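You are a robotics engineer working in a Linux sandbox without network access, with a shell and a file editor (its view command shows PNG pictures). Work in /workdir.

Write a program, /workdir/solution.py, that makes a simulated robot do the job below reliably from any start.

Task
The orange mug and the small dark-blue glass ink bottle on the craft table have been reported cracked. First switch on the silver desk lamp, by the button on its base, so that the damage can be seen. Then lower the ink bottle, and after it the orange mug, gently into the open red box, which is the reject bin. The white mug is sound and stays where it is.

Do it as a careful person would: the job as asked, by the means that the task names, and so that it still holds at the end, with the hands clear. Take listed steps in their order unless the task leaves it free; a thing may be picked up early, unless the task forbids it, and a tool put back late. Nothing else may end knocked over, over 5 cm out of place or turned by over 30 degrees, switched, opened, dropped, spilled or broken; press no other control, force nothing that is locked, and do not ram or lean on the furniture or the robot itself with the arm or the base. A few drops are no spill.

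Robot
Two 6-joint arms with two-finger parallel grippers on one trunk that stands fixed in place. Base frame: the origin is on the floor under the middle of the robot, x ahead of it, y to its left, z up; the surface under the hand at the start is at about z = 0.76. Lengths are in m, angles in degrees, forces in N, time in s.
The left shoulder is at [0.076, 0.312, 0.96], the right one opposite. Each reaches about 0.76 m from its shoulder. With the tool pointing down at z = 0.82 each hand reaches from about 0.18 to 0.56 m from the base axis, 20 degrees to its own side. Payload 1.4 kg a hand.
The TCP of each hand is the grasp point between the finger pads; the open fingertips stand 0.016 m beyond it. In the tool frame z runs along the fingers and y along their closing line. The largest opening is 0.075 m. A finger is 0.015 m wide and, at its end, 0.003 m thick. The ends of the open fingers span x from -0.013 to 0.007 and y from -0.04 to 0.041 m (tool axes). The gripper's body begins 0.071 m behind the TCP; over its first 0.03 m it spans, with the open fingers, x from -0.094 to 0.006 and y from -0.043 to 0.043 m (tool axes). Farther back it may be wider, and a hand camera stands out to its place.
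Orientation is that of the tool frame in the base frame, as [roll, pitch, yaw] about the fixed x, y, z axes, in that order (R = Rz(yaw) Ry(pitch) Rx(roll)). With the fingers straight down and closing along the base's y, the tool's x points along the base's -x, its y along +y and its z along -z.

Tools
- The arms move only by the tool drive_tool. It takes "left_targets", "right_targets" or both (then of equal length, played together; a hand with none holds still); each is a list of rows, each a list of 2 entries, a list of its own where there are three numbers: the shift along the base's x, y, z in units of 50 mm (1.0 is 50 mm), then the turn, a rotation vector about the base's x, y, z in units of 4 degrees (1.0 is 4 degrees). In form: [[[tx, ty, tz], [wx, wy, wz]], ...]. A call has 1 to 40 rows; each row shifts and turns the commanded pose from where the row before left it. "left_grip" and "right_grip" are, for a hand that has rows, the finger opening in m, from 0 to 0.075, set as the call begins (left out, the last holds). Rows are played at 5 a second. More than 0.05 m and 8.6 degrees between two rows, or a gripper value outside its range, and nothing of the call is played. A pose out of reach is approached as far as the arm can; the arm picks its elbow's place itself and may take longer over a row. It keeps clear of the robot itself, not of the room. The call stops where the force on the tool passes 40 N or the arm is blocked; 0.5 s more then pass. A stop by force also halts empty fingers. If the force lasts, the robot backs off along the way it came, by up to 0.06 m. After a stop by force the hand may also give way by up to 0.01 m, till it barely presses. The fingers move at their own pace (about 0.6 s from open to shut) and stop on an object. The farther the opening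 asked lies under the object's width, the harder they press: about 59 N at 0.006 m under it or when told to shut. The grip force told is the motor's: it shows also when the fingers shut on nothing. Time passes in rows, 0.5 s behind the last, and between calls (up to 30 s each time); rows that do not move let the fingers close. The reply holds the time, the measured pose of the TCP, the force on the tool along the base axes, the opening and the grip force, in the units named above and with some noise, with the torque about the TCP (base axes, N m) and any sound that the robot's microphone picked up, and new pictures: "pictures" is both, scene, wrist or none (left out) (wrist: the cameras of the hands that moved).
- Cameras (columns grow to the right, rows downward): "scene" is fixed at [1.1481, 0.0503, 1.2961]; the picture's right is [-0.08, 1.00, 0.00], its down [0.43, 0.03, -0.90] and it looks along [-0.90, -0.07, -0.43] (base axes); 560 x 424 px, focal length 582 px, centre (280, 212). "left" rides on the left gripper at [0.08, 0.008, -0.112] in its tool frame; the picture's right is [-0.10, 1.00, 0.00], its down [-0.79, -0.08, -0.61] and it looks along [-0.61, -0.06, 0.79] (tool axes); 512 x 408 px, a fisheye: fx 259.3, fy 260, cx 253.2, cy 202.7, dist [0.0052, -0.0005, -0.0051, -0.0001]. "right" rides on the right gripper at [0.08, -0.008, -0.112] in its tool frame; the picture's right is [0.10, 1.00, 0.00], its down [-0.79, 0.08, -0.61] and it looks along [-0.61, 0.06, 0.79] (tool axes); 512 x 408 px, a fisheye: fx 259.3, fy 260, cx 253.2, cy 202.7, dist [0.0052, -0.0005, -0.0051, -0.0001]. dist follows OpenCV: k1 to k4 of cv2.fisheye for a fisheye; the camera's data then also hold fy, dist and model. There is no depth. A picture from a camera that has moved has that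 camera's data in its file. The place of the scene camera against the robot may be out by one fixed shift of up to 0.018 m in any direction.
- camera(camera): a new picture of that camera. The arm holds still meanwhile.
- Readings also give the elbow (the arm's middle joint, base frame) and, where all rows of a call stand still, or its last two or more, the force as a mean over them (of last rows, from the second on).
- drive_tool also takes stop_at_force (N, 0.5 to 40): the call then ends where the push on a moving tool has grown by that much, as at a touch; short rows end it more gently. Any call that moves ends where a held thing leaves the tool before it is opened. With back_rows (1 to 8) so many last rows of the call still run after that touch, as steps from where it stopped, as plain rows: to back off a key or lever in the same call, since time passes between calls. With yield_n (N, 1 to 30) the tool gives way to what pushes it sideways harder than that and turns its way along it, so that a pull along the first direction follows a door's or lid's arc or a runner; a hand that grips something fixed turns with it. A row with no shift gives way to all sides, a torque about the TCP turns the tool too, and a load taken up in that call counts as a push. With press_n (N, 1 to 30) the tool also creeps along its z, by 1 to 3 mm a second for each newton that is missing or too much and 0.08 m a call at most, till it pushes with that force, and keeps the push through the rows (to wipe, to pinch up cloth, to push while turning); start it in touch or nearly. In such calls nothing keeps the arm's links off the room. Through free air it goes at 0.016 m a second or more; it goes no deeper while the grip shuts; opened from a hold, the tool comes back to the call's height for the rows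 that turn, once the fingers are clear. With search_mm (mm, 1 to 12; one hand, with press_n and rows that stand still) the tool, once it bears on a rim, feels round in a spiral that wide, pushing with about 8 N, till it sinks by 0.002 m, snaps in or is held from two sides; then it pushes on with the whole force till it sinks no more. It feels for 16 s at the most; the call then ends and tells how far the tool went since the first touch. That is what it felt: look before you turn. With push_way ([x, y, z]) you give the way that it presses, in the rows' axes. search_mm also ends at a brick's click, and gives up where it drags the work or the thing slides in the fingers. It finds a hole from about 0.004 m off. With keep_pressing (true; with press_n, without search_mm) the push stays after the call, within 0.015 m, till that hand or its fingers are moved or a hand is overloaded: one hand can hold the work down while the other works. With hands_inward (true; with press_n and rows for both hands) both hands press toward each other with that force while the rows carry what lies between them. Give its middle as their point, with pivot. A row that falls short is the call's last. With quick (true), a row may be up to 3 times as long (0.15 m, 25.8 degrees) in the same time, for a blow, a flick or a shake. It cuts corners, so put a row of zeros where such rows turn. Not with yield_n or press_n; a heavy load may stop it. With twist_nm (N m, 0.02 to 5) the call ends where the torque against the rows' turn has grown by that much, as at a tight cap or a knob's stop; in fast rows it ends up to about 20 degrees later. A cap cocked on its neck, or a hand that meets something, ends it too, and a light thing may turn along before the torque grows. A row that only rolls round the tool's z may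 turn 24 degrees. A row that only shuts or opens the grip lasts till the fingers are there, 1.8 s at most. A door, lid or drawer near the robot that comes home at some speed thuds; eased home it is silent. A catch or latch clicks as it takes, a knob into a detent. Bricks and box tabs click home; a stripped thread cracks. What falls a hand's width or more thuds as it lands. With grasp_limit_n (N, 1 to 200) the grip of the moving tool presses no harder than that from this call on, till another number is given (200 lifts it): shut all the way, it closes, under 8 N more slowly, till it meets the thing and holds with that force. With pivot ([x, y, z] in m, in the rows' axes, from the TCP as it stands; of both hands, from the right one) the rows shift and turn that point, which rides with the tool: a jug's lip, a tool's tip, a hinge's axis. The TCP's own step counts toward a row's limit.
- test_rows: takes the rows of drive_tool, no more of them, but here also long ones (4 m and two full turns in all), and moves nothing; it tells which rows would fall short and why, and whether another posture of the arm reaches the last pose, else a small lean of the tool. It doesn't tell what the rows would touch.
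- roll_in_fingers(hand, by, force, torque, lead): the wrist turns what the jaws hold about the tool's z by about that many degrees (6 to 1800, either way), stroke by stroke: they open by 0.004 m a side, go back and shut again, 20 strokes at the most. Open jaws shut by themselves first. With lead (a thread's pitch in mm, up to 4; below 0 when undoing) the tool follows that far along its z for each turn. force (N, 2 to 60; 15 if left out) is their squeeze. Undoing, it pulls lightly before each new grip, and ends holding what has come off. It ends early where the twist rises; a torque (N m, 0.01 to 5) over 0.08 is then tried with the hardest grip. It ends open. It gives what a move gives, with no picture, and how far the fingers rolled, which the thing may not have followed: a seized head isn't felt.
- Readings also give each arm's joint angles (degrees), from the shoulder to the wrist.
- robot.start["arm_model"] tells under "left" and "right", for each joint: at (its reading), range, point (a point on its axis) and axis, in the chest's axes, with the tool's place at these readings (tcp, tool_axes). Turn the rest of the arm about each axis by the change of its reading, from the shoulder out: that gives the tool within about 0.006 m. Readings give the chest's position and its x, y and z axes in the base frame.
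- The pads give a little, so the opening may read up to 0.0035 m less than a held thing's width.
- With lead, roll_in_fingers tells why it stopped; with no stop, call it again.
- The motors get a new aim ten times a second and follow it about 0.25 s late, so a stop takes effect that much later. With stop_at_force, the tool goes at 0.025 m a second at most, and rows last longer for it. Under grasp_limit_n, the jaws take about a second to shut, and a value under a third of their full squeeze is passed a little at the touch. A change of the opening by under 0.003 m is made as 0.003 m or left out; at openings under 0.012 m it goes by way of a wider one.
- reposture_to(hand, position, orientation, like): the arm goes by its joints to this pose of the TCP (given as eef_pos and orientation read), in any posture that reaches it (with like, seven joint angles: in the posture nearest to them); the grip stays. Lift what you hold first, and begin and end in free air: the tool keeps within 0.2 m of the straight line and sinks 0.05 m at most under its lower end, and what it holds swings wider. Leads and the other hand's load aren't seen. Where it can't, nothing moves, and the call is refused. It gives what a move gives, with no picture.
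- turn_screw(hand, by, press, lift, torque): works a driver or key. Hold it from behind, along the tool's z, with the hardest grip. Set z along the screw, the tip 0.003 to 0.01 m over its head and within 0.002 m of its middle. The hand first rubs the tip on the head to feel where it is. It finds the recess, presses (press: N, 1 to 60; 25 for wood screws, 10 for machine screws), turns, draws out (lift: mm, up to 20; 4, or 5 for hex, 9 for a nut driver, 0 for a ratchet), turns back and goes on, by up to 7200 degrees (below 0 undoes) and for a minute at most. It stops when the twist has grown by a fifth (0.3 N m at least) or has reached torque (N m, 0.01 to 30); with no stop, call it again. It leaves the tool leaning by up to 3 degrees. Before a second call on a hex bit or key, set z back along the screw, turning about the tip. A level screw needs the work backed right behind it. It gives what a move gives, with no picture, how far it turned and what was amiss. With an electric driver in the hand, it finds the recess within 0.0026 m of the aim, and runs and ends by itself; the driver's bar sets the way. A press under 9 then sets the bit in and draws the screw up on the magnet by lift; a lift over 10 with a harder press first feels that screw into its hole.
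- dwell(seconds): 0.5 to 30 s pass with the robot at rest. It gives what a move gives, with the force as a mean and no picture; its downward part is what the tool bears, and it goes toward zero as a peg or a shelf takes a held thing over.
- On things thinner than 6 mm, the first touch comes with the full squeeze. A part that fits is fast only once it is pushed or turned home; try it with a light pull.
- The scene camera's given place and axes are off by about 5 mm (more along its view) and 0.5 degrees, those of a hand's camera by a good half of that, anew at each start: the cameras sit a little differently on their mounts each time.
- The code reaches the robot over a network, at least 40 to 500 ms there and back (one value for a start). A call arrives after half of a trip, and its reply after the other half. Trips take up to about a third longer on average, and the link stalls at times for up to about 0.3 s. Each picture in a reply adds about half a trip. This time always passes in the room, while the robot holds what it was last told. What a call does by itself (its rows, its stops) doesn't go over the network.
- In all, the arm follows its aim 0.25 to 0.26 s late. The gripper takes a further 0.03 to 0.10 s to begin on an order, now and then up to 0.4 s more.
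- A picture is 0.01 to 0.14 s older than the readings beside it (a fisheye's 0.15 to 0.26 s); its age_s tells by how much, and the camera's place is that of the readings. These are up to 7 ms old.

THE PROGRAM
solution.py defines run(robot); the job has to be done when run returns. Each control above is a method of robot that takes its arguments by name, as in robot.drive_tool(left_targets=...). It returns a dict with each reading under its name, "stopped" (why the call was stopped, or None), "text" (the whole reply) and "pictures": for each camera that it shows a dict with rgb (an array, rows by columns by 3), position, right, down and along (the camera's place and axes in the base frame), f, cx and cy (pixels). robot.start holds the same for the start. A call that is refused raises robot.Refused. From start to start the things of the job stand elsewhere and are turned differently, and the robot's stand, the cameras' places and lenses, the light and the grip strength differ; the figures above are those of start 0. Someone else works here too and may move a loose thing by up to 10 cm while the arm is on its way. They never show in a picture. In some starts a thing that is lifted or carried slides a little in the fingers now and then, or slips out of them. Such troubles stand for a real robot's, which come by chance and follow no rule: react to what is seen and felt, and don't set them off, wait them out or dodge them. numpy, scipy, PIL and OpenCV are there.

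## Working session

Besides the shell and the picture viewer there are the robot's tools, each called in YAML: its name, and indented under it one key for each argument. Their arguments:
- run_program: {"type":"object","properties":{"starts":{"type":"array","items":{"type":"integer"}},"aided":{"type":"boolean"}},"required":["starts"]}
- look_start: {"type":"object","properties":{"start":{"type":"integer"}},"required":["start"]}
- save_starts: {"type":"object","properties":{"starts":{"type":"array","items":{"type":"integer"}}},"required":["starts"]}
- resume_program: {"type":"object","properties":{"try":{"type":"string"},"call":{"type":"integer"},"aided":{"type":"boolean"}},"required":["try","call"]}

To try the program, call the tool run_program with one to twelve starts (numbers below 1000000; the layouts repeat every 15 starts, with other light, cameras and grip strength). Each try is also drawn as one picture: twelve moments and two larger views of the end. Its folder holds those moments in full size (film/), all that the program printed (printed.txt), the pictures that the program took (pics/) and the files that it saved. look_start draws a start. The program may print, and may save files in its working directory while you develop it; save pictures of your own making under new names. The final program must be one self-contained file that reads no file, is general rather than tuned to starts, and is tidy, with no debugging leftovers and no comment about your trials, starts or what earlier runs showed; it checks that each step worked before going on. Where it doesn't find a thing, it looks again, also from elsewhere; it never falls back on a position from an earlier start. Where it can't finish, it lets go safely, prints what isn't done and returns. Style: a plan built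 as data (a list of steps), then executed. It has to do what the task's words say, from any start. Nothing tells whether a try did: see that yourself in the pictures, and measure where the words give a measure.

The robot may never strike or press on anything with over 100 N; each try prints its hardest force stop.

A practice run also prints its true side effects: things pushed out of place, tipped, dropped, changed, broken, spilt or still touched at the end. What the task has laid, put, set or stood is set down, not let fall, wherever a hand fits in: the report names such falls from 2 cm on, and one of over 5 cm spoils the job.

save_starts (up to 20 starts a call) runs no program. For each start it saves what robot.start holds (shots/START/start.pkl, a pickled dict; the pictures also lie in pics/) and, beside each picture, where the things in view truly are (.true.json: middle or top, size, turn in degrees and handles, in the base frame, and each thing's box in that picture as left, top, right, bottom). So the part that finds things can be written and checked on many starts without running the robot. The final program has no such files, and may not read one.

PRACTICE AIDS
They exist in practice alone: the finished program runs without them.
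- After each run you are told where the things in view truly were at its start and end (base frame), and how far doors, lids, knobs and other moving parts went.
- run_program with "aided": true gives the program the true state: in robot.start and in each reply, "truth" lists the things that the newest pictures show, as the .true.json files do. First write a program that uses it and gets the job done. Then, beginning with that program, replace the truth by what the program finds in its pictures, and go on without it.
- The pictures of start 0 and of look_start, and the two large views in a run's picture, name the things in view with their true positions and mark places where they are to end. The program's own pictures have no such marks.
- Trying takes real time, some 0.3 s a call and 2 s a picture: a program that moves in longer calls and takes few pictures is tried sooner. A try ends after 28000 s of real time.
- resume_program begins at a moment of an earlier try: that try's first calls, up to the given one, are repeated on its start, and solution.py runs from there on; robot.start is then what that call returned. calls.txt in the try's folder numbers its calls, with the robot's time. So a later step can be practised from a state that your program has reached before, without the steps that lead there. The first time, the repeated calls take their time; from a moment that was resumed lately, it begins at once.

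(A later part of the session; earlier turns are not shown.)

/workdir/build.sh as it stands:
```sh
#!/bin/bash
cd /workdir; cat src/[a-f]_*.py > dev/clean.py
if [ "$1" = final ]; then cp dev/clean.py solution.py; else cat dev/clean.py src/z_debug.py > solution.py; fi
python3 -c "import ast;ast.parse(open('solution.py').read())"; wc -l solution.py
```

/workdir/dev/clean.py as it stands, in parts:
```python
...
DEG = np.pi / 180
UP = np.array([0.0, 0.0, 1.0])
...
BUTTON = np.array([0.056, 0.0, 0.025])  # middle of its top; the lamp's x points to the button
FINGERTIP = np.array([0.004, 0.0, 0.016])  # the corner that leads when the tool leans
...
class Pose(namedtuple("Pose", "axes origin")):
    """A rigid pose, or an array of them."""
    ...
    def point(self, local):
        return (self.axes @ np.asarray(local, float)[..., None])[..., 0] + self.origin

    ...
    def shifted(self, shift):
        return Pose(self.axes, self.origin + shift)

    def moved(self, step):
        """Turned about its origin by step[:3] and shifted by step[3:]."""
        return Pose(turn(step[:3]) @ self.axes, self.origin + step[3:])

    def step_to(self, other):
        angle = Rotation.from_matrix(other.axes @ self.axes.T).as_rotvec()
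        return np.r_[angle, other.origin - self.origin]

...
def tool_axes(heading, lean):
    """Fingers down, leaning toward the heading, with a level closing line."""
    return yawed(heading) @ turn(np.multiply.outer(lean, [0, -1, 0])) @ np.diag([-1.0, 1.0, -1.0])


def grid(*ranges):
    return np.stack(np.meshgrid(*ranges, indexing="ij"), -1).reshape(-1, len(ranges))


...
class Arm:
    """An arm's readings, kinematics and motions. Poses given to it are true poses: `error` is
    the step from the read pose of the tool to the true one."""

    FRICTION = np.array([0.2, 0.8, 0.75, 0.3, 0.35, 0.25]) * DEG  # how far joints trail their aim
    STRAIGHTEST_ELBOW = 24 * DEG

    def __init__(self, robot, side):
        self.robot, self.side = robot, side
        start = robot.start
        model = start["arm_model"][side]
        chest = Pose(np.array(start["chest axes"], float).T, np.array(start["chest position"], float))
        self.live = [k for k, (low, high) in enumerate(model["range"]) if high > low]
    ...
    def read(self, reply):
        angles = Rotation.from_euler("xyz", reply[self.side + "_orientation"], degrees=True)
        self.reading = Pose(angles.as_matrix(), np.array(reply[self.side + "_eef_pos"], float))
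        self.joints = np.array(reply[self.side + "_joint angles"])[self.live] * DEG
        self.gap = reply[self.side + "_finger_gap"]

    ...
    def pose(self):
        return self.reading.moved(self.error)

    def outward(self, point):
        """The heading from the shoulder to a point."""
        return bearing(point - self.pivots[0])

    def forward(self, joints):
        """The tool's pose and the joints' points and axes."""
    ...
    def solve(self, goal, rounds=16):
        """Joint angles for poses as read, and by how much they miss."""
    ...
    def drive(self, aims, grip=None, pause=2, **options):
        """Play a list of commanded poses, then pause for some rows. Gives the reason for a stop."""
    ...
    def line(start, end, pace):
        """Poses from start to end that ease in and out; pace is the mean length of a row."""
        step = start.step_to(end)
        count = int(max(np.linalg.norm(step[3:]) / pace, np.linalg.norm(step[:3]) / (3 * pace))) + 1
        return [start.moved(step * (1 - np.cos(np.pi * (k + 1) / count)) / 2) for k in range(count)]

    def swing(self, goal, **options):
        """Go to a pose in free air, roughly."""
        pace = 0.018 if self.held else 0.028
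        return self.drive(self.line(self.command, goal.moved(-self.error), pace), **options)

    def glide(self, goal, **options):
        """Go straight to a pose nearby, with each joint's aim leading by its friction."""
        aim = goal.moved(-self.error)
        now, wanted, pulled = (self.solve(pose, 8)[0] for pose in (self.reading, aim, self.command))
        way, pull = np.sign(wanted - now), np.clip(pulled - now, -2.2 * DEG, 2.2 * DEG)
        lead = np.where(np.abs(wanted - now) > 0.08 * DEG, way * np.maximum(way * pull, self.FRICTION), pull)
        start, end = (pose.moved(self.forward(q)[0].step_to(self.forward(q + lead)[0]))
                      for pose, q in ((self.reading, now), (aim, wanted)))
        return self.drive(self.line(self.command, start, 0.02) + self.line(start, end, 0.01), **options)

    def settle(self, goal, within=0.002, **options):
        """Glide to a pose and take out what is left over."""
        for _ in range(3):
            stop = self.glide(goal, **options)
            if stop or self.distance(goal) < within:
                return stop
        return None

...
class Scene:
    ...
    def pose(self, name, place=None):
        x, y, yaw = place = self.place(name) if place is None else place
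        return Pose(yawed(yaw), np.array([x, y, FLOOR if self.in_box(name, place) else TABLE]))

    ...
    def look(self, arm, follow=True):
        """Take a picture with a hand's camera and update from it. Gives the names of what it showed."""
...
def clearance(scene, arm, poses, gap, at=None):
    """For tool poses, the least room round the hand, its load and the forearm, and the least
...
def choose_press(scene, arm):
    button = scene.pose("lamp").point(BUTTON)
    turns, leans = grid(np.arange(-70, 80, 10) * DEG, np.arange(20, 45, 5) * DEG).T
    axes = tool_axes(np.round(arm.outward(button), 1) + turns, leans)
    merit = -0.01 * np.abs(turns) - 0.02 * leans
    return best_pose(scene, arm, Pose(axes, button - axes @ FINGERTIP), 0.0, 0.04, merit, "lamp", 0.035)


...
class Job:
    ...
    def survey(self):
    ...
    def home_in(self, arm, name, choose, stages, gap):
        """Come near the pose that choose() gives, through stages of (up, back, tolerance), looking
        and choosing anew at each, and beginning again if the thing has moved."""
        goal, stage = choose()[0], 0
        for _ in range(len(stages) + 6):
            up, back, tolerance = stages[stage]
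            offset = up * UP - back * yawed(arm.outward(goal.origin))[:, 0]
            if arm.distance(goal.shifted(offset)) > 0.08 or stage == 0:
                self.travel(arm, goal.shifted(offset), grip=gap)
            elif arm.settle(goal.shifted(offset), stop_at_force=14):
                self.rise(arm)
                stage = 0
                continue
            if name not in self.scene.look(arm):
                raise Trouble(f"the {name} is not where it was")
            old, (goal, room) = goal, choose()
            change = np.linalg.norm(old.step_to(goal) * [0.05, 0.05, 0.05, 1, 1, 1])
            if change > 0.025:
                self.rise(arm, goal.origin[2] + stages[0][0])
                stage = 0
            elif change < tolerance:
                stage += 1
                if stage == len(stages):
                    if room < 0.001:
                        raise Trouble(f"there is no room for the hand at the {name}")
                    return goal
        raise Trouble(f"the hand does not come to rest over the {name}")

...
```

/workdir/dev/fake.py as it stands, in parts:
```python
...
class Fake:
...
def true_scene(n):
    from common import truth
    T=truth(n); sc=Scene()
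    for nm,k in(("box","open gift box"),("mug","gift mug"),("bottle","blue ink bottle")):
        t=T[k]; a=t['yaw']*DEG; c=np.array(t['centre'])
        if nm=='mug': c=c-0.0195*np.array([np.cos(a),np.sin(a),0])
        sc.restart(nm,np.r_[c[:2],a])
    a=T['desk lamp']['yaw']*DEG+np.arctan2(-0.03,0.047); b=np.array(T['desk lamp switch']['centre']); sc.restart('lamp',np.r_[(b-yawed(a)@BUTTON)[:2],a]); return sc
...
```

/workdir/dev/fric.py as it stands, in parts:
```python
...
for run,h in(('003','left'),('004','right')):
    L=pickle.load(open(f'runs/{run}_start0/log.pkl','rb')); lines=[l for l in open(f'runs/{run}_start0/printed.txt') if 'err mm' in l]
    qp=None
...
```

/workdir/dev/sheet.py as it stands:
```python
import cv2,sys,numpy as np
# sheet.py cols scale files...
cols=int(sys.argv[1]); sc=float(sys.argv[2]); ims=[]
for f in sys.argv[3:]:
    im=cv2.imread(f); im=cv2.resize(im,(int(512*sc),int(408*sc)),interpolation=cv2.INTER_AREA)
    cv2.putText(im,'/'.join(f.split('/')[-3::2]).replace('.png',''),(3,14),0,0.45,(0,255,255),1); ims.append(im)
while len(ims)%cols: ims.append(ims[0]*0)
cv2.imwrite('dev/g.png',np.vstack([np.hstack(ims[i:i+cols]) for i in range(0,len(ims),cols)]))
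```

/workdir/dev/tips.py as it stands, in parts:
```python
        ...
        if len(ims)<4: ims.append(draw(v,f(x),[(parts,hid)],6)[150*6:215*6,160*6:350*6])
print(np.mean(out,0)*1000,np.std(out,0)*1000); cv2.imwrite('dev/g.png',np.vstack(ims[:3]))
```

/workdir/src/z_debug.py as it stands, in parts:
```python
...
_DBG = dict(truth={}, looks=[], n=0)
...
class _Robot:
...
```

```bash
cd /workdir && cat > dev/pj.py <<'EOF'
import re, numpy as np, sys
import matplotlib; matplotlib.use('Agg'); import matplotlib.pyplot as plt
fig, ax = plt.subplots(4, 6, figsize=(20, 12))
r = 0
for run in sys.argv[1:]:
    L = open(run + '/printed.txt').read().strip().split('\n')
    for side in 'rl':
        D = [(l.split()[1], np.array([float(x) for x in re.findall(r'-?\d+\.\d*', l)]).reshape(3, 6)) for l in L if l.startswith(side + ' ')]
        for j in range(6):
            for tag, st in (('stair', 'b.-'), ('jump', 'ro'), ('slow', 'gs'), ('rev', 'k+')):
                A = np.array([d for t, d in D if t == tag]); ax[r, j].plot(A[:, 0, j], A[:, 2, j], st)
            ax[r, j].grid(); ax[r, j].set_ylim(-1.4, 1.4)
        r += 1
plt.tight_layout(); plt.savefig('dev/g.png', dpi=70)
EOF
python3 dev/pj.py runs/006_start0 runs/006_start3 || head -60 runs/006_start0/printed.txt
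```

```text
r stair [ 0.3  0.3 -0.3  0.3  0.3  0.3] [ 0.31  0.06 -0.23  0.41  0.16  0.04] lag [-0.01  0.24 -0.07 -0.11  0.14  0.26]
r stair [ 0.6  0.6 -0.6  0.6  0.6  0.6] [ 0.44  0.11 -0.25  0.39  0.17  0.24] lag [ 0.16  0.49 -0.35  0.21  0.43  0.36]
r stair [ 0.9  0.9 -0.9  0.9  0.9  0.9] [ 0.65  0.6  -0.81  0.91  0.38  0.65] lag [ 0.25  0.3  -0.09 -0.01  0.52  0.25]
r stair [ 1.2  1.2 -1.2  1.2  1.2  1.2] [ 0.84  0.65 -0.86  0.94  0.47  0.82] lag [ 0.36  0.55 -0.34  0.26  0.73  0.38]
r stair [ 1.5  1.5 -1.5  1.5  1.5  1.5] [ 1.29  1.14 -1.25  1.51  1.11  1.21] lag [ 0.21  0.36 -0.25 -0.01  0.39  0.29]
r stair [ 1.8  1.8 -1.8  1.8  1.8  1.8] [ 1.52  1.29 -1.37  1.5   1.21  1.41] lag [ 0.28  0.51 -0.43  0.3   0.59  0.39]
r stair [ 2.1  2.1 -2.1  2.1  2.1  2.1] [ 1.79  1.32 -1.4   1.53  1.34  1.66] lag [ 0.31  0.78 -0.7   0.57  0.76  0.44]
r stair [ 2.4  2.4 -2.4  2.4  2.4  2.4] [ 2.24  1.92 -1.93  2.25  1.94  2.07] lag [ 0.16  0.48 -0.47  0.15  0.46  0.33]
r stair [ 2.7  2.7 -2.7  2.7  2.7  2.7] [ 2.42  1.91 -1.89  2.15  2.04  2.22] lag [ 0.28  0.79 -0.81  0.55  0.66  0.48]
r stair [ 3.  3. -3.  3.  3.  3.] [ 2.76  2.63 -2.95  3.15  2.56  2.62] lag [ 0.24  0.37 -0.05 -0.15  0.44  0.38]
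r stair [ 2.7  2.7 -2.7  2.7  2.7  2.7] [ 2.63  2.51 -2.73  2.96  2.57  2.58] lag [ 0.07  0.19  0.03 -0.26  0.13  0.12]
r stair [ 2.4  2.4 -2.4  2.4  2.4  2.4] [ 2.46  2.67 -2.95  3.1   2.51  2.52] lag [-0.06 -0.27  0.55 -0.7  -0.11 -0.12]
r stair [ 2.1  2.1 -2.1  2.1  2.1  2.1] [ 2.32  2.53 -1.99  2.07  2.49  2.54] lag [-0.22 -0.43 -0.11  0.03 -0.39 -0.44]
r stair [ 1.8  1.8 -1.8  1.8  1.8  1.8] [ 1.97  2.52 -2.    2.09  2.17  1.97] lag [-0.17 -0.72  0.2  -0.29 -0.37 -0.17]
r stair [ 1.5  1.5 -1.5  1.5  1.5  1.5] [ 1.82  2.53 -1.99  2.05  2.1   1.83] lag [-0.32 -1.03  0.49 -0.55 -0.6  -0.33]
r stair [ 1.2  1.2 -1.2  1.2  1.2  1.2] [ 1.49  2.17 -1.67  1.63  1.55  1.49] lag [-0.29 -0.97  0.47 -0.43 -0.35 -0.29]
r stair [ 0.9  0.9 -0.9  0.9  0.9  0.9] [ 1.3   2.09 -1.79  1.7   1.43  1.38] lag [-0.4  -1.19  0.89 -0.8  -0.53 -0.48]
r stair [ 0.6  0.6 -0.6  0.6  0.6  0.6] [ 0.85  1.15 -0.49  0.6   0.97  0.9 ] lag [-0.25 -0.55 -0.11 -0.   -0.37 -0.3 ]
r stair [ 0.3  0.3 -0.3  0.3  0.3  0.3] [ 0.65  1.17 -0.6   0.66  0.88  0.72] lag [-0.35 -0.87  0.3  -0.36 -0.58 -0.42]
r stair [-0.  0.  0. -0.  0. -0.] [ 0.26  1.07 -0.53  0.63  0.18  0.37] lag [-0.26 -1.07  0.53 -0.63 -0.18 -0.37]
r stair [-0.3 -0.3  0.3 -0.3 -0.3 -0.3] [ 0.08  0.74 -0.44  0.46  0.18  0.16] lag [-0.38 -1.04  0.74 -0.76 -0.48 -0.46]
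r stair [-0.6 -0.6  0.6 -0.6 -0.6 -0.6] [-0.36  0.23  0.34 -0.34 -0.39 -0.38] lag [-0.24 -0.83  0.26 -0.26 -0.21 -0.22]
r stair [-0.9 -0.9  0.9 -0.9 -0.9 -0.9] [-0.67  0.22  0.26 -0.28 -0.49 -0.56] lag [-0.23 -1.12  0.64 -0.62 -0.41 -0.34]
r stair [-1.2 -1.2  1.2 -1.2 -1.2 -1.2] [-1.09 -0.45  1.07 -1.03 -0.99 -0.99] lag [-0.11 -0.75  0.13 -0.17 -0.21 -0.21]
r stair [-1.5 -1.5  1.5 -1.5 -1.5 -1.5] [-1.38 -0.52  1.16 -1.07 -1.13 -1.24] lag [-0.12 -0.98  0.34 -0.43 -0.37 -0.26]
r stair [-1.8 -1.8  1.8 -1.8 -1.8 -1.8] [-1.67 -1.21  1.68 -1.61 -1.65 -1.57] lag [-0.13 -0.59  0.12 -0.19 -0.15 -0.23]
r stair [-2.1 -2.1  2.1 -2.1 -2.1 -2.1] [-1.89 -1.19  1.7  -1.67 -1.76 -1.76] lag [-0.21 -0.91  0.4  -0.43 -0.34 -0.34]
r stair [-2.4 -2.4  2.4 -2.4 -2.4 -2.4] [-2.01 -1.84  2.36 -2.07 -1.71 -2.16] lag [-0.39 -0.56  0.04 -0.33 -0.69 -0.24]
r stair [-2.7 -2.7  2.7 -2.7 -2.7 -2.7] [-2.51 -2.25  2.8  -2.61 -2.34 -2.55] lag [-0.19 -0.45 -0.1  -0.09 -0.36 -0.15]
r stair [-3. -3.  3. -3. -3. -3.] [-2.78 -2.22  2.68 -2.54 -2.43 -2.7 ] lag [-0.22 -0.78  0.32 -0.46 -0.57 -0.3 ]
r jump [ 0.  0. -0.  0.  0. -0.] [-0.17 -0.57  0.23 -0.19 -0.59 -0.22] lag [ 0.17  0.57 -0.23  0.19  0.59  0.22]
r jump [-0.  0.  0. -0. -0. -0.] [-0.16 -0.56  0.21 -0.19 -0.58 -0.21] lag [ 0.16  0.56 -0.21  0.19  0.58  0.21]
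r jump [ 3.  3. -3.  3.  3.  3.] [ 2.9   2.38 -2.58  2.77  2.69  2.88] lag [ 0.1   0.62 -0.42  0.23  0.31  0.12]
r jump [ 3.  3. -3.  3.  3.  3.] [ 2.92  2.31 -2.46  2.63  2.72  2.89] lag [ 0.08  0.69 -0.54  0.37  0.28  0.11]
r jump [-0. -0.  0.  0. -0. -0.] [0.19 0.64 0.04 0.35 0.49 0.29] lag [-0.19 -0.64 -0.04 -0.35 -0.49 -0.29]
r jump [-3. -3.  3. -3. -3. -3.] [-3.01 -2.67  3.35 -2.92 -2.83 -2.91] lag [ 0.01 -0.33 -0.35 -0.08 -0.17 -0.09]
r slow [-0.  0.  0. -0.  0. -0.] [-0.26 -0.59  0.4  -0.26 -0.65 -0.45] lag [ 0.26  0.59 -0.4   0.26  0.65  0.45]
r slow [ 3.  3. -3.  3.  3.  3.] [ 2.83  2.53 -2.87  2.87  2.56  2.81] lag [ 0.17  0.47 -0.13  0.13  0.44  0.19]
r slow [-0.  0.  0. -0. -0. -0.] [ 0.31  0.78 -0.16  0.31  0.52  0.13] lag [-0.31 -0.78  0.16 -0.31 -0.52 -0.13]
r slow [-3. -3.  3. -3. -3. -3.] [-2.78 -1.7   1.94 -1.84 -2.61 -2.65] lag [-0.22 -1.3   1.06 -1.16 -0.39 -0.35]
r far [ 8.  8. -8.  8.  8.  8.] [ 7.85  7.36 -7.53  7.64  7.67  7.87] lag [ 0.15  0.64 -0.47  0.36  0.33  0.13]
r far [-0. -0.  0. -0. -0. -0.] [ 0.27  0.99 -0.69  0.67  0.64  0.35] lag [-0.27 -0.99  0.69 -0.67 -0.64 -0.35]
r wait [-0.  0.  0. -0. -0. -0.] [ 0.26  0.97 -0.69  0.68  0.64  0.34] lag [-0.26 -0.97  0.69 -0.68 -0.64 -0.34]
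r wait [-0.  0.  0. -0. -0. -0.] [ 0.25  0.96 -0.67  0.68  0.63  0.33] lag [-0.25 -0.96  0.67 -0.68 -0.63 -0.33]
r rev [ 2.  2. -2.  2.  2.  2.] [ 1.95  1.11 -1.03  1.49  1.8   1.81] lag [ 0.05  0.89 -0.97  0.51  0.2   0.19]
r rev [ 0.  0.  0. -0.  0. -0.] [ 0.18  1.08 -0.66  0.79  0.34  0.3 ] lag [-0.18 -1.08  0.66 -0.79 -0.34 -0.3 ]
r rev [ 2.  2. -2.  2.  2.  2.] [ 1.96  1.13 -0.97  1.44  1.91  1.66] lag [ 0.04  0.87 -1.03  0.56  0.09  0.34]
r rev [-0. -0.  0. -0. -0. -0.] [ 0.2   0.69 -0.15  0.37  0.37  0.37] lag [-0.2  -0.69  0.15 -0.37 -0.37 -0.37]
r rev [ 1.5  1.5 -1.5  1.5  1.5  1.5] [ 1.41  0.67 -0.78  1.26  1.37  1.37] lag [ 0.09  0.83 -0.72  0.24  0.13  0.13]
r rev [-0. -0.  0. -0.  0. -0.] [ 0.23  0.68 -0.71  0.61  0.3   0.27] lag [-0.23 -0.68  0.71 -0.61 -0.3  -0.27]
r rev [ 1.  1. -1.  1.  1.  1.] [ 0.95  0.68 -0.73  0.76  0.89  0.65] lag [ 0.05  0.32 -0.27  0.24  0.11  0.35]
r rev [ 0.  0.  0. -0. -0. -0.] [ 0.47  0.6  -0.31  0.24  0.54  0.3 ] lag [-0.47 -0.6   0.31 -0.24 -0.54 -0.3 ]
l stair [ 0.3  0.3 -0.3  0.3  0.3  0.3] [-0.27  0.02 -0.26  0.06 -0.4  -0.32] lag [ 0.57  0.28 -0.04  0.24  0.7   0.62]
l stair [ 0.6  0.6 -0.6  0.6  0.6  0.6] [ 0.15  0.14 -0.29  0.14  0.03  0.22] lag [ 0.45  0.46 -0.31  0.46  0.57  0.38]
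l stair [ 0.9  0.9 -0.9  0.9  0.9  0.9] [ 0.75  0.65 -0.62  0.85  0.65  0.72] lag [ 0.15  0.25 -0.28  0.05  0.25  0.18]
l stair [ 1.2  1.2 -1.2  1.2  1.2  1.2] [ 0.87  0.64 -0.62  0.85  0.66  0.74] lag [ 0.33  0.56 -0.58  0.35  0.54  0.46]
l stair [ 1.5  1.5 -1.5  1.5  1.5  1.5] [ 1.23  1.12 -0.97  1.22  1.15  1.23] lag [ 0.27  0.38 -0.53  0.28  0.35  0.27]
l stair [ 1.8  1.8 -1.8  1.8  1.8  1.8] [ 1.61  1.14 -1.03  1.26  1.32  1.55] lag [ 0.19  0.66 -0.77  0.54  0.48  0.25]
l stair [ 2.1  2.1 -2.1  2.1  2.1  2.1] [ 1.86  1.71 -1.56  1.82  1.6   1.86] lag [ 0.24  0.39 -0.54  0.28  0.5   0.24]
l stair [ 2.4  2.4 -2.4  2.4  2.4  2.4] [ 2.34  2.29 -1.95  2.13  1.98  2.19] lag [ 0.06  0.11 -0.45  0.27  0.42  0.21]Traceback (most recent call last):
  File "/workdir/dev/pj.py", line 2, in <module>
    import matplotlib; matplotlib.use('Agg'); import matplotlib.pyplot as plt
    ^^^^^^^^^^^^^^^^^
ModuleNotFoundError: No module named 'matplotlib'
```

```bash
cd /workdir && cat dev/fake.py dev/t_plan.py; python3 dev/sheet.py 3 1 runs/005_start0/film/*0[23]*.png >/dev/null 2>&1; ls runs/005_start0/film runs/005_start0/pics | head -40; head -30 runs/005_start0/calls.txt | cut -c1-200
```

```text
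import sys,pickle,numpy as np
sys.path.insert(0,'/workdir/dev')
from clean import *
class Fake:
    class Refused(Exception): pass
    def __init__(s,n): s.start=pickle.load(open(f'/workdir/shots/{n}/start.pkl','rb'))
    def camera(s,camera): return {'pictures':{camera:s.start['pictures'][camera]}}
def true_scene(n):
    from common import truth
    T=truth(n); sc=Scene()
    for nm,k in(("box","open gift box"),("mug","gift mug"),("bottle","blue ink bottle")):
        t=T[k]; a=t['yaw']*DEG; c=np.array(t['centre'])
        if nm=='mug': c=c-0.0195*np.array([np.cos(a),np.sin(a),0])
        sc.restart(nm,np.r_[c[:2],a])
    a=T['desk lamp']['yaw']*DEG+np.arctan2(-0.03,0.047); b=np.array(T['desk lamp switch']['centre']); sc.restart('lamp',np.r_[(b-yawed(a)@BUTTON)[:2],a]); return sc
def desc(p): return f"{p.origin.round(3)} h{bearing(np.cross(p.axes[:,1],UP))/DEG:.0f} l{np.arccos(-p.axes[2,2])/DEG:.0f}"
def put(arm,p): arm.joints=arm.solve(p,30)[0]; arm.reading=arm.command=p
from fake import *
import time
for n in [0,1,2,3,4,5,6,7,23,9,10,11,12,13,14]:
    f=Fake(n); j=Job(f); sc=true_scene(n); t0=time.time(); out=[]
    p,room=choose_press(sc,j.left); out.append(f"press {desc(p)} {room*1000:.0f} via {len(choose_route(sc,j.left,p.shifted(0.12*UP-0.1*yawed(j.left.outward(p.origin))[:,0])))}")
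    a=j.right; put(a,Pose(tool_axes(.2,.4),np.array([.33,-.08,1.03])))
    for nm in('bottle','mug'):
        p,room=choose_grasp(sc,a,nm); put(a,p); out.append(f"{nm} h{desc(p).split(' h')[1]} q3={a.joints[2]/DEG:.0f} {room*1000:.0f}")
        a.held,a.hold,a.gap=nm,p.inverse()@sc.pose(nm),{'bottle':.051,'mug':.011}[nm]; sc.known.discard(nm)
        p,room=choose_spot(sc,a); put(a,p); q=p@a.hold; out.append(f"-> h{desc(p).split(' h')[1]} {(sc.pose('box').inverse().point(q.origin)[:2]*1000).round(0)} {room*1000:.0f}")
        sc.restart(nm,np.r_[q.origin[:2],bearing(q.axes[:,0])]); a.held=None
    print(n,' | '.join(out),f'{time.time()-t0:.1f}s')
runs/005_start0/film:
00_0s.png
01_18s.png
02_32s.png
03_52s.png
04_73s.png
05_94s.png
06_111s.png
07_133s.png
08_160s.png
09_191s.png
10_212s.png
11_241s.png

runs/005_start0/pics:
000_left.json
000_left.png
000_right.json
000_right.png
000_scene.json
000_scene.png
001_left.json
001_left.png
002_right.json
002_right.png
006_right.json
006_right.png
008_right.json
008_right.png
011_left.json
011_left.png
013_left.json
013_left.png
018_left.json
018_left.png
019_left.json
019_left.png
027_left.json
027_left.png
029_left.json
1 0.1 s camera
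2 0.4 s camera
3 2.4 s drive_tool
4 5.3 s drive_tool
5 5.5 s camera
6 8.2 s drive_tool
7 8.4 s camera
8 12.1 s drive_tool
9 12.3 s camera
10 14.6 s drive_tool
11 14.8 s camera
12 18.2 s drive_tool
13 20.1 s drive_tool
14 22.0 s drive_tool
15 22.2 s camera
16 22.8 s camera
17 25.5 s drive_tool
18 27.1 s drive_tool
19 28.9 s drive_tool
20 31.8 s drive_tool
21 33.9 s drive_tool
22 34.1 s camera
23 36.3 s drive_tool
24 36.5 s camera
25 38.7 s drive_tool
26 38.9 s camera
27 42.4 s drive_tool
28 42.5 s camera
29 43.1 s camera
30 45.4 s drive_tool
```

```bash
cd /workdir && cat > dev/t_press.py <<'EOF'
from fake import *
for n in (0,4):
    f=Fake(n); j=Job(f); sc=true_scene(n); arm=j.left
    button = sc.pose("lamp").point(BUTTON); print(n, button.round(3), arm.outward(button)/DEG)
    H=np.arange(-60,80,15); L=np.arange(10,50,5)
    print('    ',H)
    for l in L:
        axes=tool_axes(H*DEG,np.full(len(H),l*DEG)); p=Pose(axes,button-axes@FINGERTIP)
        r,s=clearance(sc,arm,p,0.0,'lamp'); r2,s2=clearance(sc,arm,p.shifted(0.04*UP),0.0,'lamp')
        print(l,(r*1000).round(0),(r2*1000).round(0),(s*1000).round(0))
EOF
cd dev && python3 t_press.py; cd ..; python3 dev/sheet.py 2 1.3 runs/005_start0/film/02_32s.png runs/005_start0/film/01_18s.png runs/005_start0/pics/018_left.png runs/005_start0/pics/013_left.png
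```

```text
0 [0.453 0.227 0.785] -10.520180480042654
     [-60 -45 -30 -15   0  15  30  45  60  75]
10 [-31. -33. -29. -21. -17. -24. -13. -16. -15.  -5.] [-27. -26. -29. -27. -15. -17. -15. -14. -13. -13.] [48. 49. 50. 51. 51. 50. 49. 47. 45. 35.]
15 [-19. -20. -22. -21. -26. -18. -17. -12. -19. -13.] [-14. -14. -18. -26. -22. -14. -10. -10. -13. -11.] [53. 56. 58. 59. 59. 57. 55. 51. 47. 32.]
20 [ -8. -16. -11. -15. -30. -16. -16. -12. -18. -21.] [ -5. -11. -17. -17. -24. -10. -11.  -5. -15. -14.] [58. 63. 66. 66. 66. 65. 61. 55. 46. 30.]
25 [ -7. -10.  -9.  -8. -20. -21. -11. -15. -14. -26.] [ -1.  -3.  -9.  -6. -17. -13.  -8.  -9. -14. -21.] [63. 63. 60. 59. 59. 61. 64. 60. 44. 28.]
30 [  1.   0.  -1.  -5.  -9. -17. -13. -14. -15. -24.] [  8.   6.   1.   2.  -7. -12.  -5. -10.  -9. -24.] [62. 57. 54. 53. 53. 55. 59. 60. 42. 25.]
35 [ 11.  11.   8.   3.   3.  -9. -14.  -9. -18. -17.] [ 17.  17.  11.   9.   4.  -6.  -8.  -7. -13. -21.] [59. 52. 49. 47. 47. 50. 55. 57. 40. 22.]
40 [ 21.  21.  19.  13.  12.   1.  -9. -12. -16. -23.] [ 27.  27.  22.  18.  15.   3.  -5.  -6. -14. -16.] [54. 48. 43. 41. 42. 45. 50. 52. 38. 19.]
45 [ 29.  29.  29.  23.  20.  12.  -1. -11. -13. -26.] [ 34.  34.  33.  27.  25.  13.   1.  -7. -11. -23.] [50. 43. 38. 36. 36. 40. 47. 47. 36. 15.]
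4 [0.453 0.227 0.785] -10.522797588391716
     [-60 -45 -30 -15   0  15  30  45  60  75]
10 [-31. -33. -29. -21. -17. -24. -13. -16. -15.  -5.] [-27. -26. -29. -27. -15. -17. -15. -14. -14. -13.] [48. 49. 50. 51. 51. 50. 49. 47. 45. 35.]
15 [-19. -20. -22. -21. -26. -18. -17. -12. -19. -13.] [-14. -14. -18. -26. -22. -14. -10. -10. -13. -11.] [53. 56. 58. 59. 59. 57. 55. 51. 47. 33.]
20 [ -8. -16. -11. -15. -30. -16. -16. -12. -18. -21.] [ -5. -11. -17. -17. -24. -10. -11.  -5. -15. -14.] [58. 62. 66. 66. 66. 65. 61. 55. 46. 30.]
25 [ -7. -10.  -9.  -8. -20. -21. -11. -15. -14. -26.] [ -1.  -3.  -9.  -6. -17. -13.  -8.  -9. -14. -21.] [63. 63. 60. 59. 59. 61. 64. 60. 44. 28.]
30 [  1.   0.  -1.  -5.  -9. -17. -13. -14. -15. -24.] [  8.   6.   1.   2.  -7. -12.  -5. -10.  -9. -24.] [62. 57. 54. 53. 53. 55. 59. 60. 42. 25.]
35 [ 11.  11.   8.   3.   3.  -9. -14.  -9. -18. -17.] [ 17.  17.  11.   9.   4.  -6.  -8.  -7. -13. -21.] [59. 52. 49. 47. 47. 50. 55. 57. 40. 22.]
40 [ 21.  21.  19.  13.  12.   1.  -9. -12. -16. -23.] [ 27.  27.  22.  18.  15.   3.  -5.  -6. -14. -16.] [54. 48. 43. 41. 42. 45. 50. 52. 38. 19.]
45 [ 29.  29.  29.  23.  20.  12.  -1. -11. -13. -26.] [ 34.  34.  33.  27.  25.  13.   1.  -7. -11. -23.] [50. 44. 38. 36. 36. 40. 47. 47. 36. 15.]
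```

View /workdir/dev/g.png

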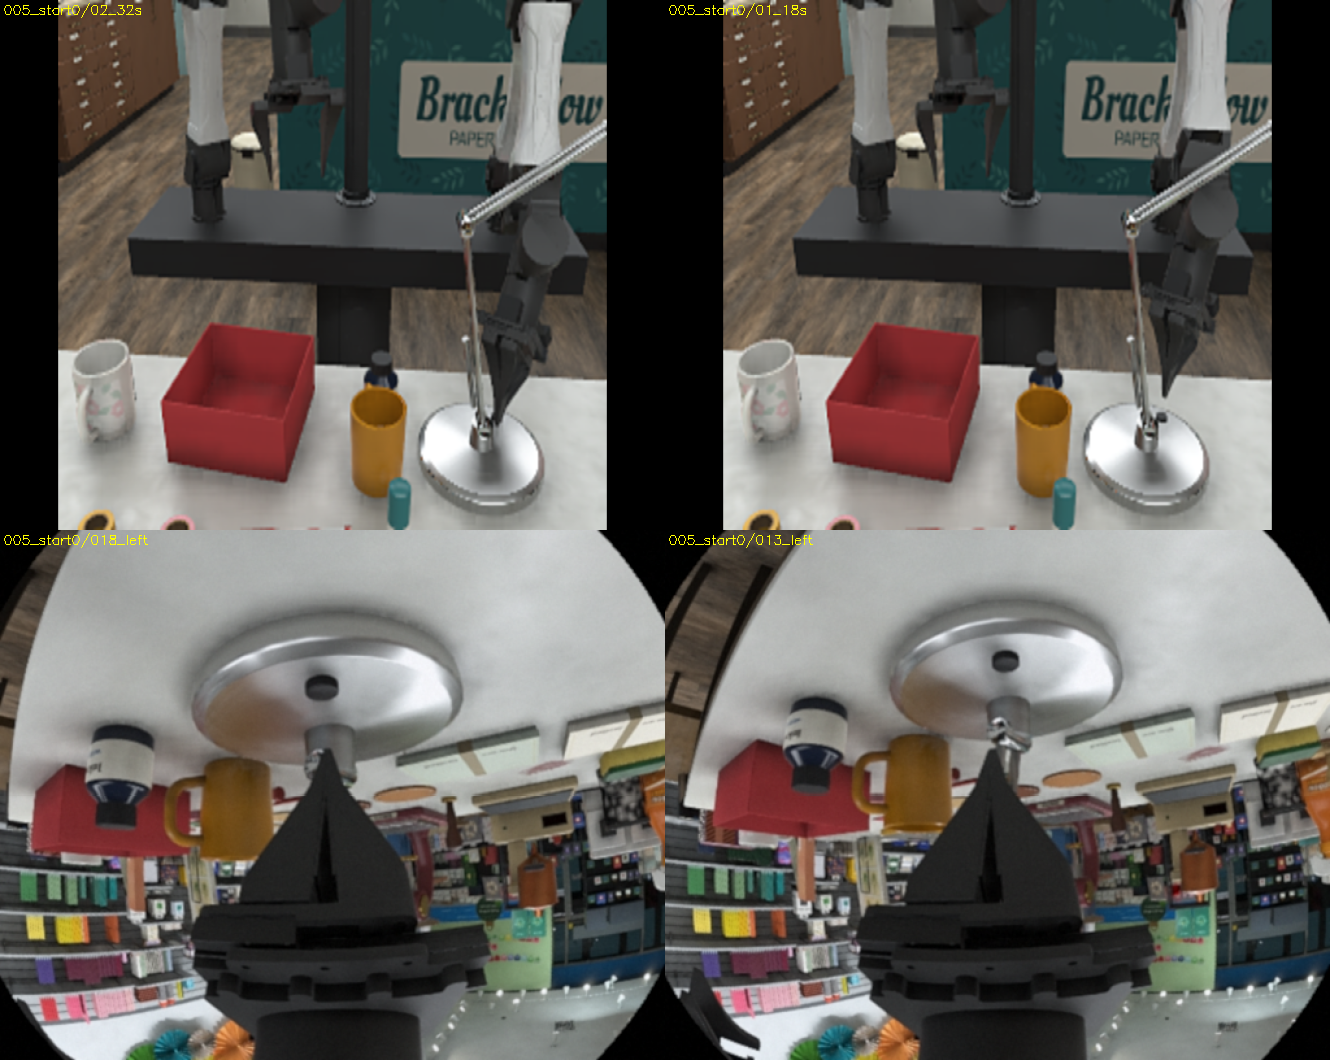

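```bash
cd /workdir && cat > dev/exp_k.py <<'EOF'

import pickle
def run(robot):
    job = Job(robot); rng = np.random.default_rng(0)
    for arm, pos, heading, lean in ((job.right, (0.45, -0.05, 0.93), 20, 30), (job.left, (0.36, 0.26, 0.92), -30, 40)):
        arm.swing(Pose(tool_axes(heading * DEG, lean * DEG), np.array(pos)))
        base = arm.command; q0 = arm.solve(base)[0]; f0 = arm.forward(q0)[0]; A = []; B = []
        for k in range(24):
            aim = base.moved(f0.step_to(arm.forward(q0 + rng.uniform(-2, 2, 6) * DEG)[0]))
            arm.drive(arm.line(arm.command, aim, 0.02), pause=1)
            r = robot.dwell(seconds=0.6); arm.read(r)
            qc, qr = arm.solve(arm.command)[0], arm.solve(arm.reading)[0]
            tool, pts, ax = arm.forward(qr)
            F, M = np.array(r[arm.side + '_force']), np.array(r[arm.side + '_wrist_torque'])
            tau = np.cross(ax, tool.origin - pts) @ F + ax @ M
            A.append(qc - qr); B.append(tau)
        A, B = np.array(A), np.array(B)
        for j in range(6):
            c = np.polyfit(A[:, j], B[:, j], 1); print(arm.side, j, 'K %.1f off %.2f res %.3f lag sd %.2f' % (c[0], c[1], np.std(B[:, j] - np.polyval(c, A[:, j])), A[:, j].std() / DEG))
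        print(r['text'])
EOF
cat dev/clean.py dev/exp_k.py > solution.py
```

```text
(no output)
```

run_program:
  starts: [0,3]
  aided: true

```text
start 0: the program ran to its end; ended at 128 s after 98 calls; force stops 0; side effects: none; picture: runs/007_start0/film.png
truly, at the start (base frame, m): desk lamp switch middle [0.453, 0.227, 0.782], slid to -0.0 (shut 0.0, open 0.002); blue ink bottle middle [0.42, 0.06, 0.794], turned -90.0 degrees; open gift box middle [0.466, -0.138, 0.8], turned 173.0 degrees; gift mug middle [0.523, 0.052, 0.805], turned -167.0 degrees; transfer mug middle [0.499, -0.34, 0.805], turned 0.0 degrees; roll of washi tape middle [0.65, -0.28, 0.767], turned -90.0 degrees; roll of washi tape middle [0.65, -0.18, 0.767], turned -90.0 degrees; roll of washi tape middle [0.68, -0.23, 0.767], turned -90.0 degrees; memo pad middle [0.69, -0.4, 0.764], turned -91.0 degrees; lid middle [0.42, 0.06, 0.823], turned -90.0 degrees; desk lamp middle [0.5, 0.299, 0.988], turned -180.0 degrees; marker pen middle [0.64, -0.04, 0.769], turned -82.0 degrees; memo pad middle [0.7, -0.51, 0.764], turned -94.0 degrees
truly, at the end (base frame, m): desk lamp switch middle [0.453, 0.227, 0.782], slid to -0.0 (shut 0.0, open 0.002); blue ink bottle middle [0.42, 0.06, 0.794], turned -90.0 degrees; open gift box middle [0.466, -0.138, 0.8], turned 173.0 degrees; gift mug middle [0.523, 0.052, 0.805], turned -167.0 degrees; lid middle [0.42, 0.06, 0.823], turned -90.0 degrees; desk lamp middle [0.5, 0.299, 0.988], turned -180.0 degrees; marker pen middle [0.64, -0.04, 0.769], turned -82.0 degrees; glue stick middle [0.66, 0.08, 0.808], turned -90.0 degrees; pencil middle [0.685, -0.04, 0.764], turned -95.0 degrees; roll of washi tape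 middle [0.65, -0.18, 0.767], turned -90.0 degrees; transfer mug middle [0.499, -0.34, 0.805], turned 0.0 degrees; roll of washi tape middle [0.68, -0.23, 0.767], turned -90.0 degrees; roll of washi tape middle [0.65, -0.28, 0.767], turned -90.0 degrees; invitation box middle [0.685, 0.25, 0.766], turned -93.0 degrees; leather coaster middle [0.8, -0.11, 0.762], turned -90.0 degrees; leather coaster middle [0.805, 0.005, 0.762], turned -90.0 degrees
truly, parts that move: desk lamp switch slides from 0 (shut) to 2 (open) mm: -0 at the start, -0 to -0 on the way, -0 at the end
right 0 K -48.3 off 0.10 res 0.269 lag sd 0.17
right 1 K -28.4 off -0.06 res 0.509 lag sd 0.56
right 2 K -74.9 off -0.21 res 0.583 lag sd 0.40
right 3 K -7.1 off -0.09 res 0.529 lag sd 0.30
right 4 K -3.6 off -0.00 res 0.108 lag sd 0.30
right 5 K -6.0 off 0.01 res 0.051 lag sd 0.26
clock: 64.0
left_eef_pos: [0.2517, 0.4716, 1.0285]
left_orientation: [179.3, -0.2, -179.8]
left_force: [-0.3, -0.2, -0.6]
left_mean force: [-0.23, -0.18, -0.14]
left_wrist_torque: [0.01, 0.03, 0.02]
left_finger_gap: 0.075
left_grasp_force: 0.0
left_joint angles: [-35.6, 4.8, 0.0, 88.5, 86.4, 90.7, -35.5]
left_elbow: [0.094, 0.3251, 1.223]
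right_eef_pos: [0.4441, -0.0431, 0.9319]
right_orientation: [-178.2, 30.4, -157.0]
right_force: [-0.2, -1.1, 0.4]
right_mean force: [0.49, 0.01, 0.28]
right_wrist_torque: [0.05, -0.02, -0.05]
right_finger_gap: 0.075
right_grasp_force: 0.1
right_joint angles: [35.6, 25.1, 0.0, 87.1, 38.3, 98.1, 11.0]
right_elbow: [0.167, -0.2229, 1.199]
chest position: [-0.0001, 0.0, 0.96]
chest axes: [[1.0, 0.0, 0.0], [0.0, 1.0, 0.0], [0.0, 0.0, 1.0]]
left 0 K -40.9 off -0.10 res 0.192 lag sd 0.24
left 1 K -11.8 off 0.09 res 0.421 lag sd 0.34
left 2 K -93.0 off 0.01 res 0.559 lag sd 0.42
left 3 K 8.7 off 0.08 res 0.469 lag sd 0.33
left 4 K -0.9 off 0.01 res 0.134 lag sd 0.37
left 5 K -3.6 off 0.00 res 0.046 lag sd 0.34
clock: 127.7
left_eef_pos: [0.346, 0.2502, 0.9088]
left_orientation: [-177.1, 37.8, 151.1]
left_force: [0.2, 0.3, -1.1]
left_mean force: [0.11, 0.64, -0.5]
left_wrist_torque: [0.02, 0.02, 0.04]
left_finger_gap: 0.075
left_grasp_force: 0.1
left_joint angles: [2.5, -14.5, 0.0, 138.4, 22.4, 71.5, -21.7]
left_elbow: [0.0141, 0.302, 1.2161]
right_eef_pos: [0.4433, -0.0428, 0.9315]
right_orientation: [-178.1, 30.3, -156.7]
right_force: [-0.2, 0.0, 0.1]
right_mean force: [0.2, -0.49, 0.04]
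right_wrist_torque: [0.04, 0.01, 0.02]
right_finger_gap: 0.075
right_grasp_force: 0.1
right_joint angles: [35.8, 25.1, 0.0, 87.1, 38.4, 98.2, 10.9]
right_elbow: [0.167, -0.2229, 1.199]
chest position: [-0.0001, 0.0, 0.96]
chest axes: [[1.0, 0.0, 0.0], [0.0, 1.0, 0.0], [0.0, 0.0, 1.0]]

start 3: the program ran to its end; ended at 116 s after 98 calls; force stops 0; side effects: none; picture: runs/007_start3/film.png
truly, at the start (base frame, m): desk lamp switch middle [0.403, 0.227, 0.782], slid to -0.0 (shut 0.0, open 0.002); blue ink bottle middle [0.37, 0.06, 0.794], turned -90.0 degrees; open gift box middle [0.354, -0.178, 0.8], turned -7.0 degrees; gift mug middle [0.488, 0.023, 0.805], turned 89.0 degrees; lid middle [0.37, 0.06, 0.823], turned -90.0 degrees; desk lamp middle [0.45, 0.299, 0.988], turned -180.0 degrees; transfer mug middle [0.449, -0.34, 0.805], turned 0.0 degrees; marker pen middle [0.59, -0.04, 0.769], turned -82.0 degrees; roll of washi tape middle [0.6, -0.18, 0.767], turned -90.0 degrees
truly, at the end (base frame, m): desk lamp switch middle [0.403, 0.227, 0.782], slid to -0.0 (shut 0.0, open 0.002); blue ink bottle middle [0.37, 0.06, 0.794], turned -90.0 degrees; open gift box middle [0.354, -0.178, 0.8], turned -7.0 degrees; gift mug middle [0.488, 0.023, 0.805], turned 89.0 degrees; desk lamp middle [0.45, 0.299, 0.988], turned -180.0 degrees; lid middle [0.37, 0.06, 0.823], turned -90.0 degrees; marker pen middle [0.59, -0.04, 0.769], turned -82.0 degrees; glue stick middle [0.61, 0.08, 0.808], turned -90.0 degrees; pencil middle [0.635, -0.04, 0.764], turned -95.0 degrees; roll of washi tape middle [0.6, -0.18, 0.767], turned -90.0 degrees; roll of washi tape middle [0.63, -0.23, 0.767], turned -90.0 degrees; transfer mug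 middle [0.449, -0.34, 0.805], turned 0.0 degrees; roll of washi tape middle [0.6, -0.28, 0.767], turned -90.0 degrees; invitation box middle [0.635, 0.25, 0.766], turned -93.0 degrees; leather coaster middle [0.75, -0.11, 0.762], turned -90.0 degrees; leather coaster middle [0.755, 0.005, 0.762], turned -90.0 degrees
truly, parts that move: desk lamp switch slides from 0 (shut) to 2 (open) mm: -0 at the start, -0 to -0 on the way, -0 at the end
right 0 K -41.5 off 0.05 res 0.253 lag sd 0.19
right 1 K -0.6 off 0.01 res 0.477 lag sd 0.60
right 2 K -63.4 off -0.22 res 0.840 lag sd 0.49
right 3 K -8.1 off -0.10 res 0.744 lag sd 0.33
right 4 K -3.9 off 0.02 res 0.101 lag sd 0.38
right 5 K -6.1 off 0.01 res 0.058 lag sd 0.27
clock: 58.2
left_eef_pos: [0.262, 0.4603, 1.033]
left_orientation: [179.3, 1.4, -179.9]
left_force: [0.3, -0.2, 0.5]
left_mean force: [0.14, -0.13, 0.05]
left_wrist_torque: [0.01, 0.01, 0.0]
left_finger_gap: 0.075
left_grasp_force: 0.1
left_joint angles: [-33.2, 4.4, 0.0, 87.8, 86.4, 89.8, -33.1]
left_elbow: [0.0938, 0.3218, 1.2229]
right_eef_pos: [0.4459, -0.0433, 0.9321]
right_orientation: [-178.7, 30.7, -157.2]
right_force: [2.0, 1.5, 0.5]
right_mean force: [2.35, 1.23, 0.64]
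right_wrist_torque: [0.08, -0.01, 0.01]
right_finger_gap: 0.075
right_grasp_force: 0.1
right_joint angles: [35.4, 25.1, 0.0, 87.1, 38.0, 97.6, 10.9]
right_elbow: [0.1679, -0.2231, 1.199]
chest position: [0.0001, 0.0001, 0.9599]
chest axes: [[1.0, 0.0, 0.0], [0.0, 1.0, 0.0], [0.0, 0.0, 1.0]]
left 0 K -20.0 off -0.01 res 0.221 lag sd 0.30
left 1 K -10.9 off 0.12 res 0.372 lag sd 0.43
left 2 K -73.4 off -0.14 res 0.509 lag sd 0.46
left 3 K 5.4 off 0.10 res 0.421 lag sd 0.39
left 4 K 5.1 off 0.03 res 0.117 lag sd 0.37
left 5 K -4.0 off 0.02 res 0.048 lag sd 0.35
clock: 116.3
left_eef_pos: [0.345, 0.25, 0.9089]
left_orientation: [-176.8, 37.6, 151.2]
left_force: [-3.1, 0.2, -1.0]
left_mean force: [-2.87, 0.03, -0.42]
left_wrist_torque: [0.0, 0.04, 0.03]
left_finger_gap: 0.075
left_grasp_force: 0.1
left_joint angles: [2.4, -14.5, 0.0, 138.3, 22.8, 71.3, -21.8]
left_elbow: [0.0139, 0.302, 1.2159]
right_eef_pos: [0.4438, -0.0426, 0.9312]
right_orientation: [-178.5, 30.4, -156.9]
right_force: [0.6, 0.0, 0.2]
right_mean force: [0.41, -0.01, 0.05]
right_wrist_torque: [0.03, -0.01, 0.01]
right_finger_gap: 0.075
right_grasp_force: 0.0
right_joint angles: [35.6, 25.0, 0.0, 87.4, 38.0, 97.8, 10.9]
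right_elbow: [0.167, -0.2231, 1.1989]
chest position: [0.0001, 0.0001, 0.9599]
chest axes: [[1.0, 0.0, 0.0], [0.0, 1.0, 0.0], [0.0, 0.0, 1.0]]
```

```bash
cd /workdir && sed -i 's/FRICTION = np.array(\[0.2, 0.8, 0.75, 0.3, 0.35, 0.25\])/FRICTION = np.array([0.25, 0.55, 0.55, 0.4, 0.42, 0.3])/' src/c_arm.py && python3 - <<'EOF'
import re
s=open('/workdir/src/c_arm.py').read()
s=s.replace("way * np.maximum(way * pull, self.FRICTION), pull)","way * self.FRICTION, pull)")
open('/workdir/src/c_arm.py','w').write(s)
s=open('/workdir/src/f_job.py').read()
s=s.replace("arm.settle(goal.shifted(offset), stop_at_force=14)","arm.settle(goal.shifted(offset), 0.004)")
open('/workdir/src/f_job.py','w').write(s)
EOF
./build.sh; cat > dev/exp_press.py <<'EOF'

def run(robot):
    robot = _Robot(robot); job = Job(robot); job.survey(); arm, scene = job.left, job.scene
    goal = job.home_in(arm, "lamp", lambda: choose_press(scene, arm), [(0.12, 0.1, 0.025), (0.06, 0.02, 0.01), (0.025, 0.0, 0.003)], 0.0)
    over = arm.pose
    arm.glide(goal.shifted(-0.002 * UP))
    K = np.array([80, 80, 80, 10, 10, 10.])
    base = arm.command; q0 = arm.solve(base)[0]; f0, pts, ax = arm.forward(q0)
    Jt = np.cross(ax, f0.point(FINGERTIP) - pts)
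    print('per N', (Jt @ -UP / K / DEG).round(2), 'lever', (Jt @ -UP).round(3))
    for F in (0, 3, 6, 9, 12, 15, 18, 21, 24, 12, 0):
        aim = base.moved(f0.step_to(arm.forward(q0 + Jt @ (-UP * F) / K)[0]))
        arm.drive(arm.line(arm.command, aim, 0.006), pause=3); r = _DBG['rep']
        qc, qr = arm.solve(arm.command)[0], arm.solve(arm.reading)[0]
        tool, p, a = arm.forward(qr); Fm, M = np.array(r['left_mean force'] if 'left_mean force' in r else r['left_force']), np.array(r['left_wrist_torque'])
        print('  PRESS', F, 'tip-button', ((arm.pose.point(FINGERTIP) - scene.pose('lamp').point(BUTTON)) * 1000).round(1), 'lag', ((qc - qr) / DEG).round(2), 'F', Fm, 'M', M, 'tau', (np.cross(a, tool.origin - p) @ Fm + a @ M).round(2))
        if F in (0, 12, 24): scene.look(arm)
    arm.glide(over)
EOF
cat dev/clean.py src/z_debug.py dev/exp_press.py > solution.py
```

```text
1182 solution.py
```

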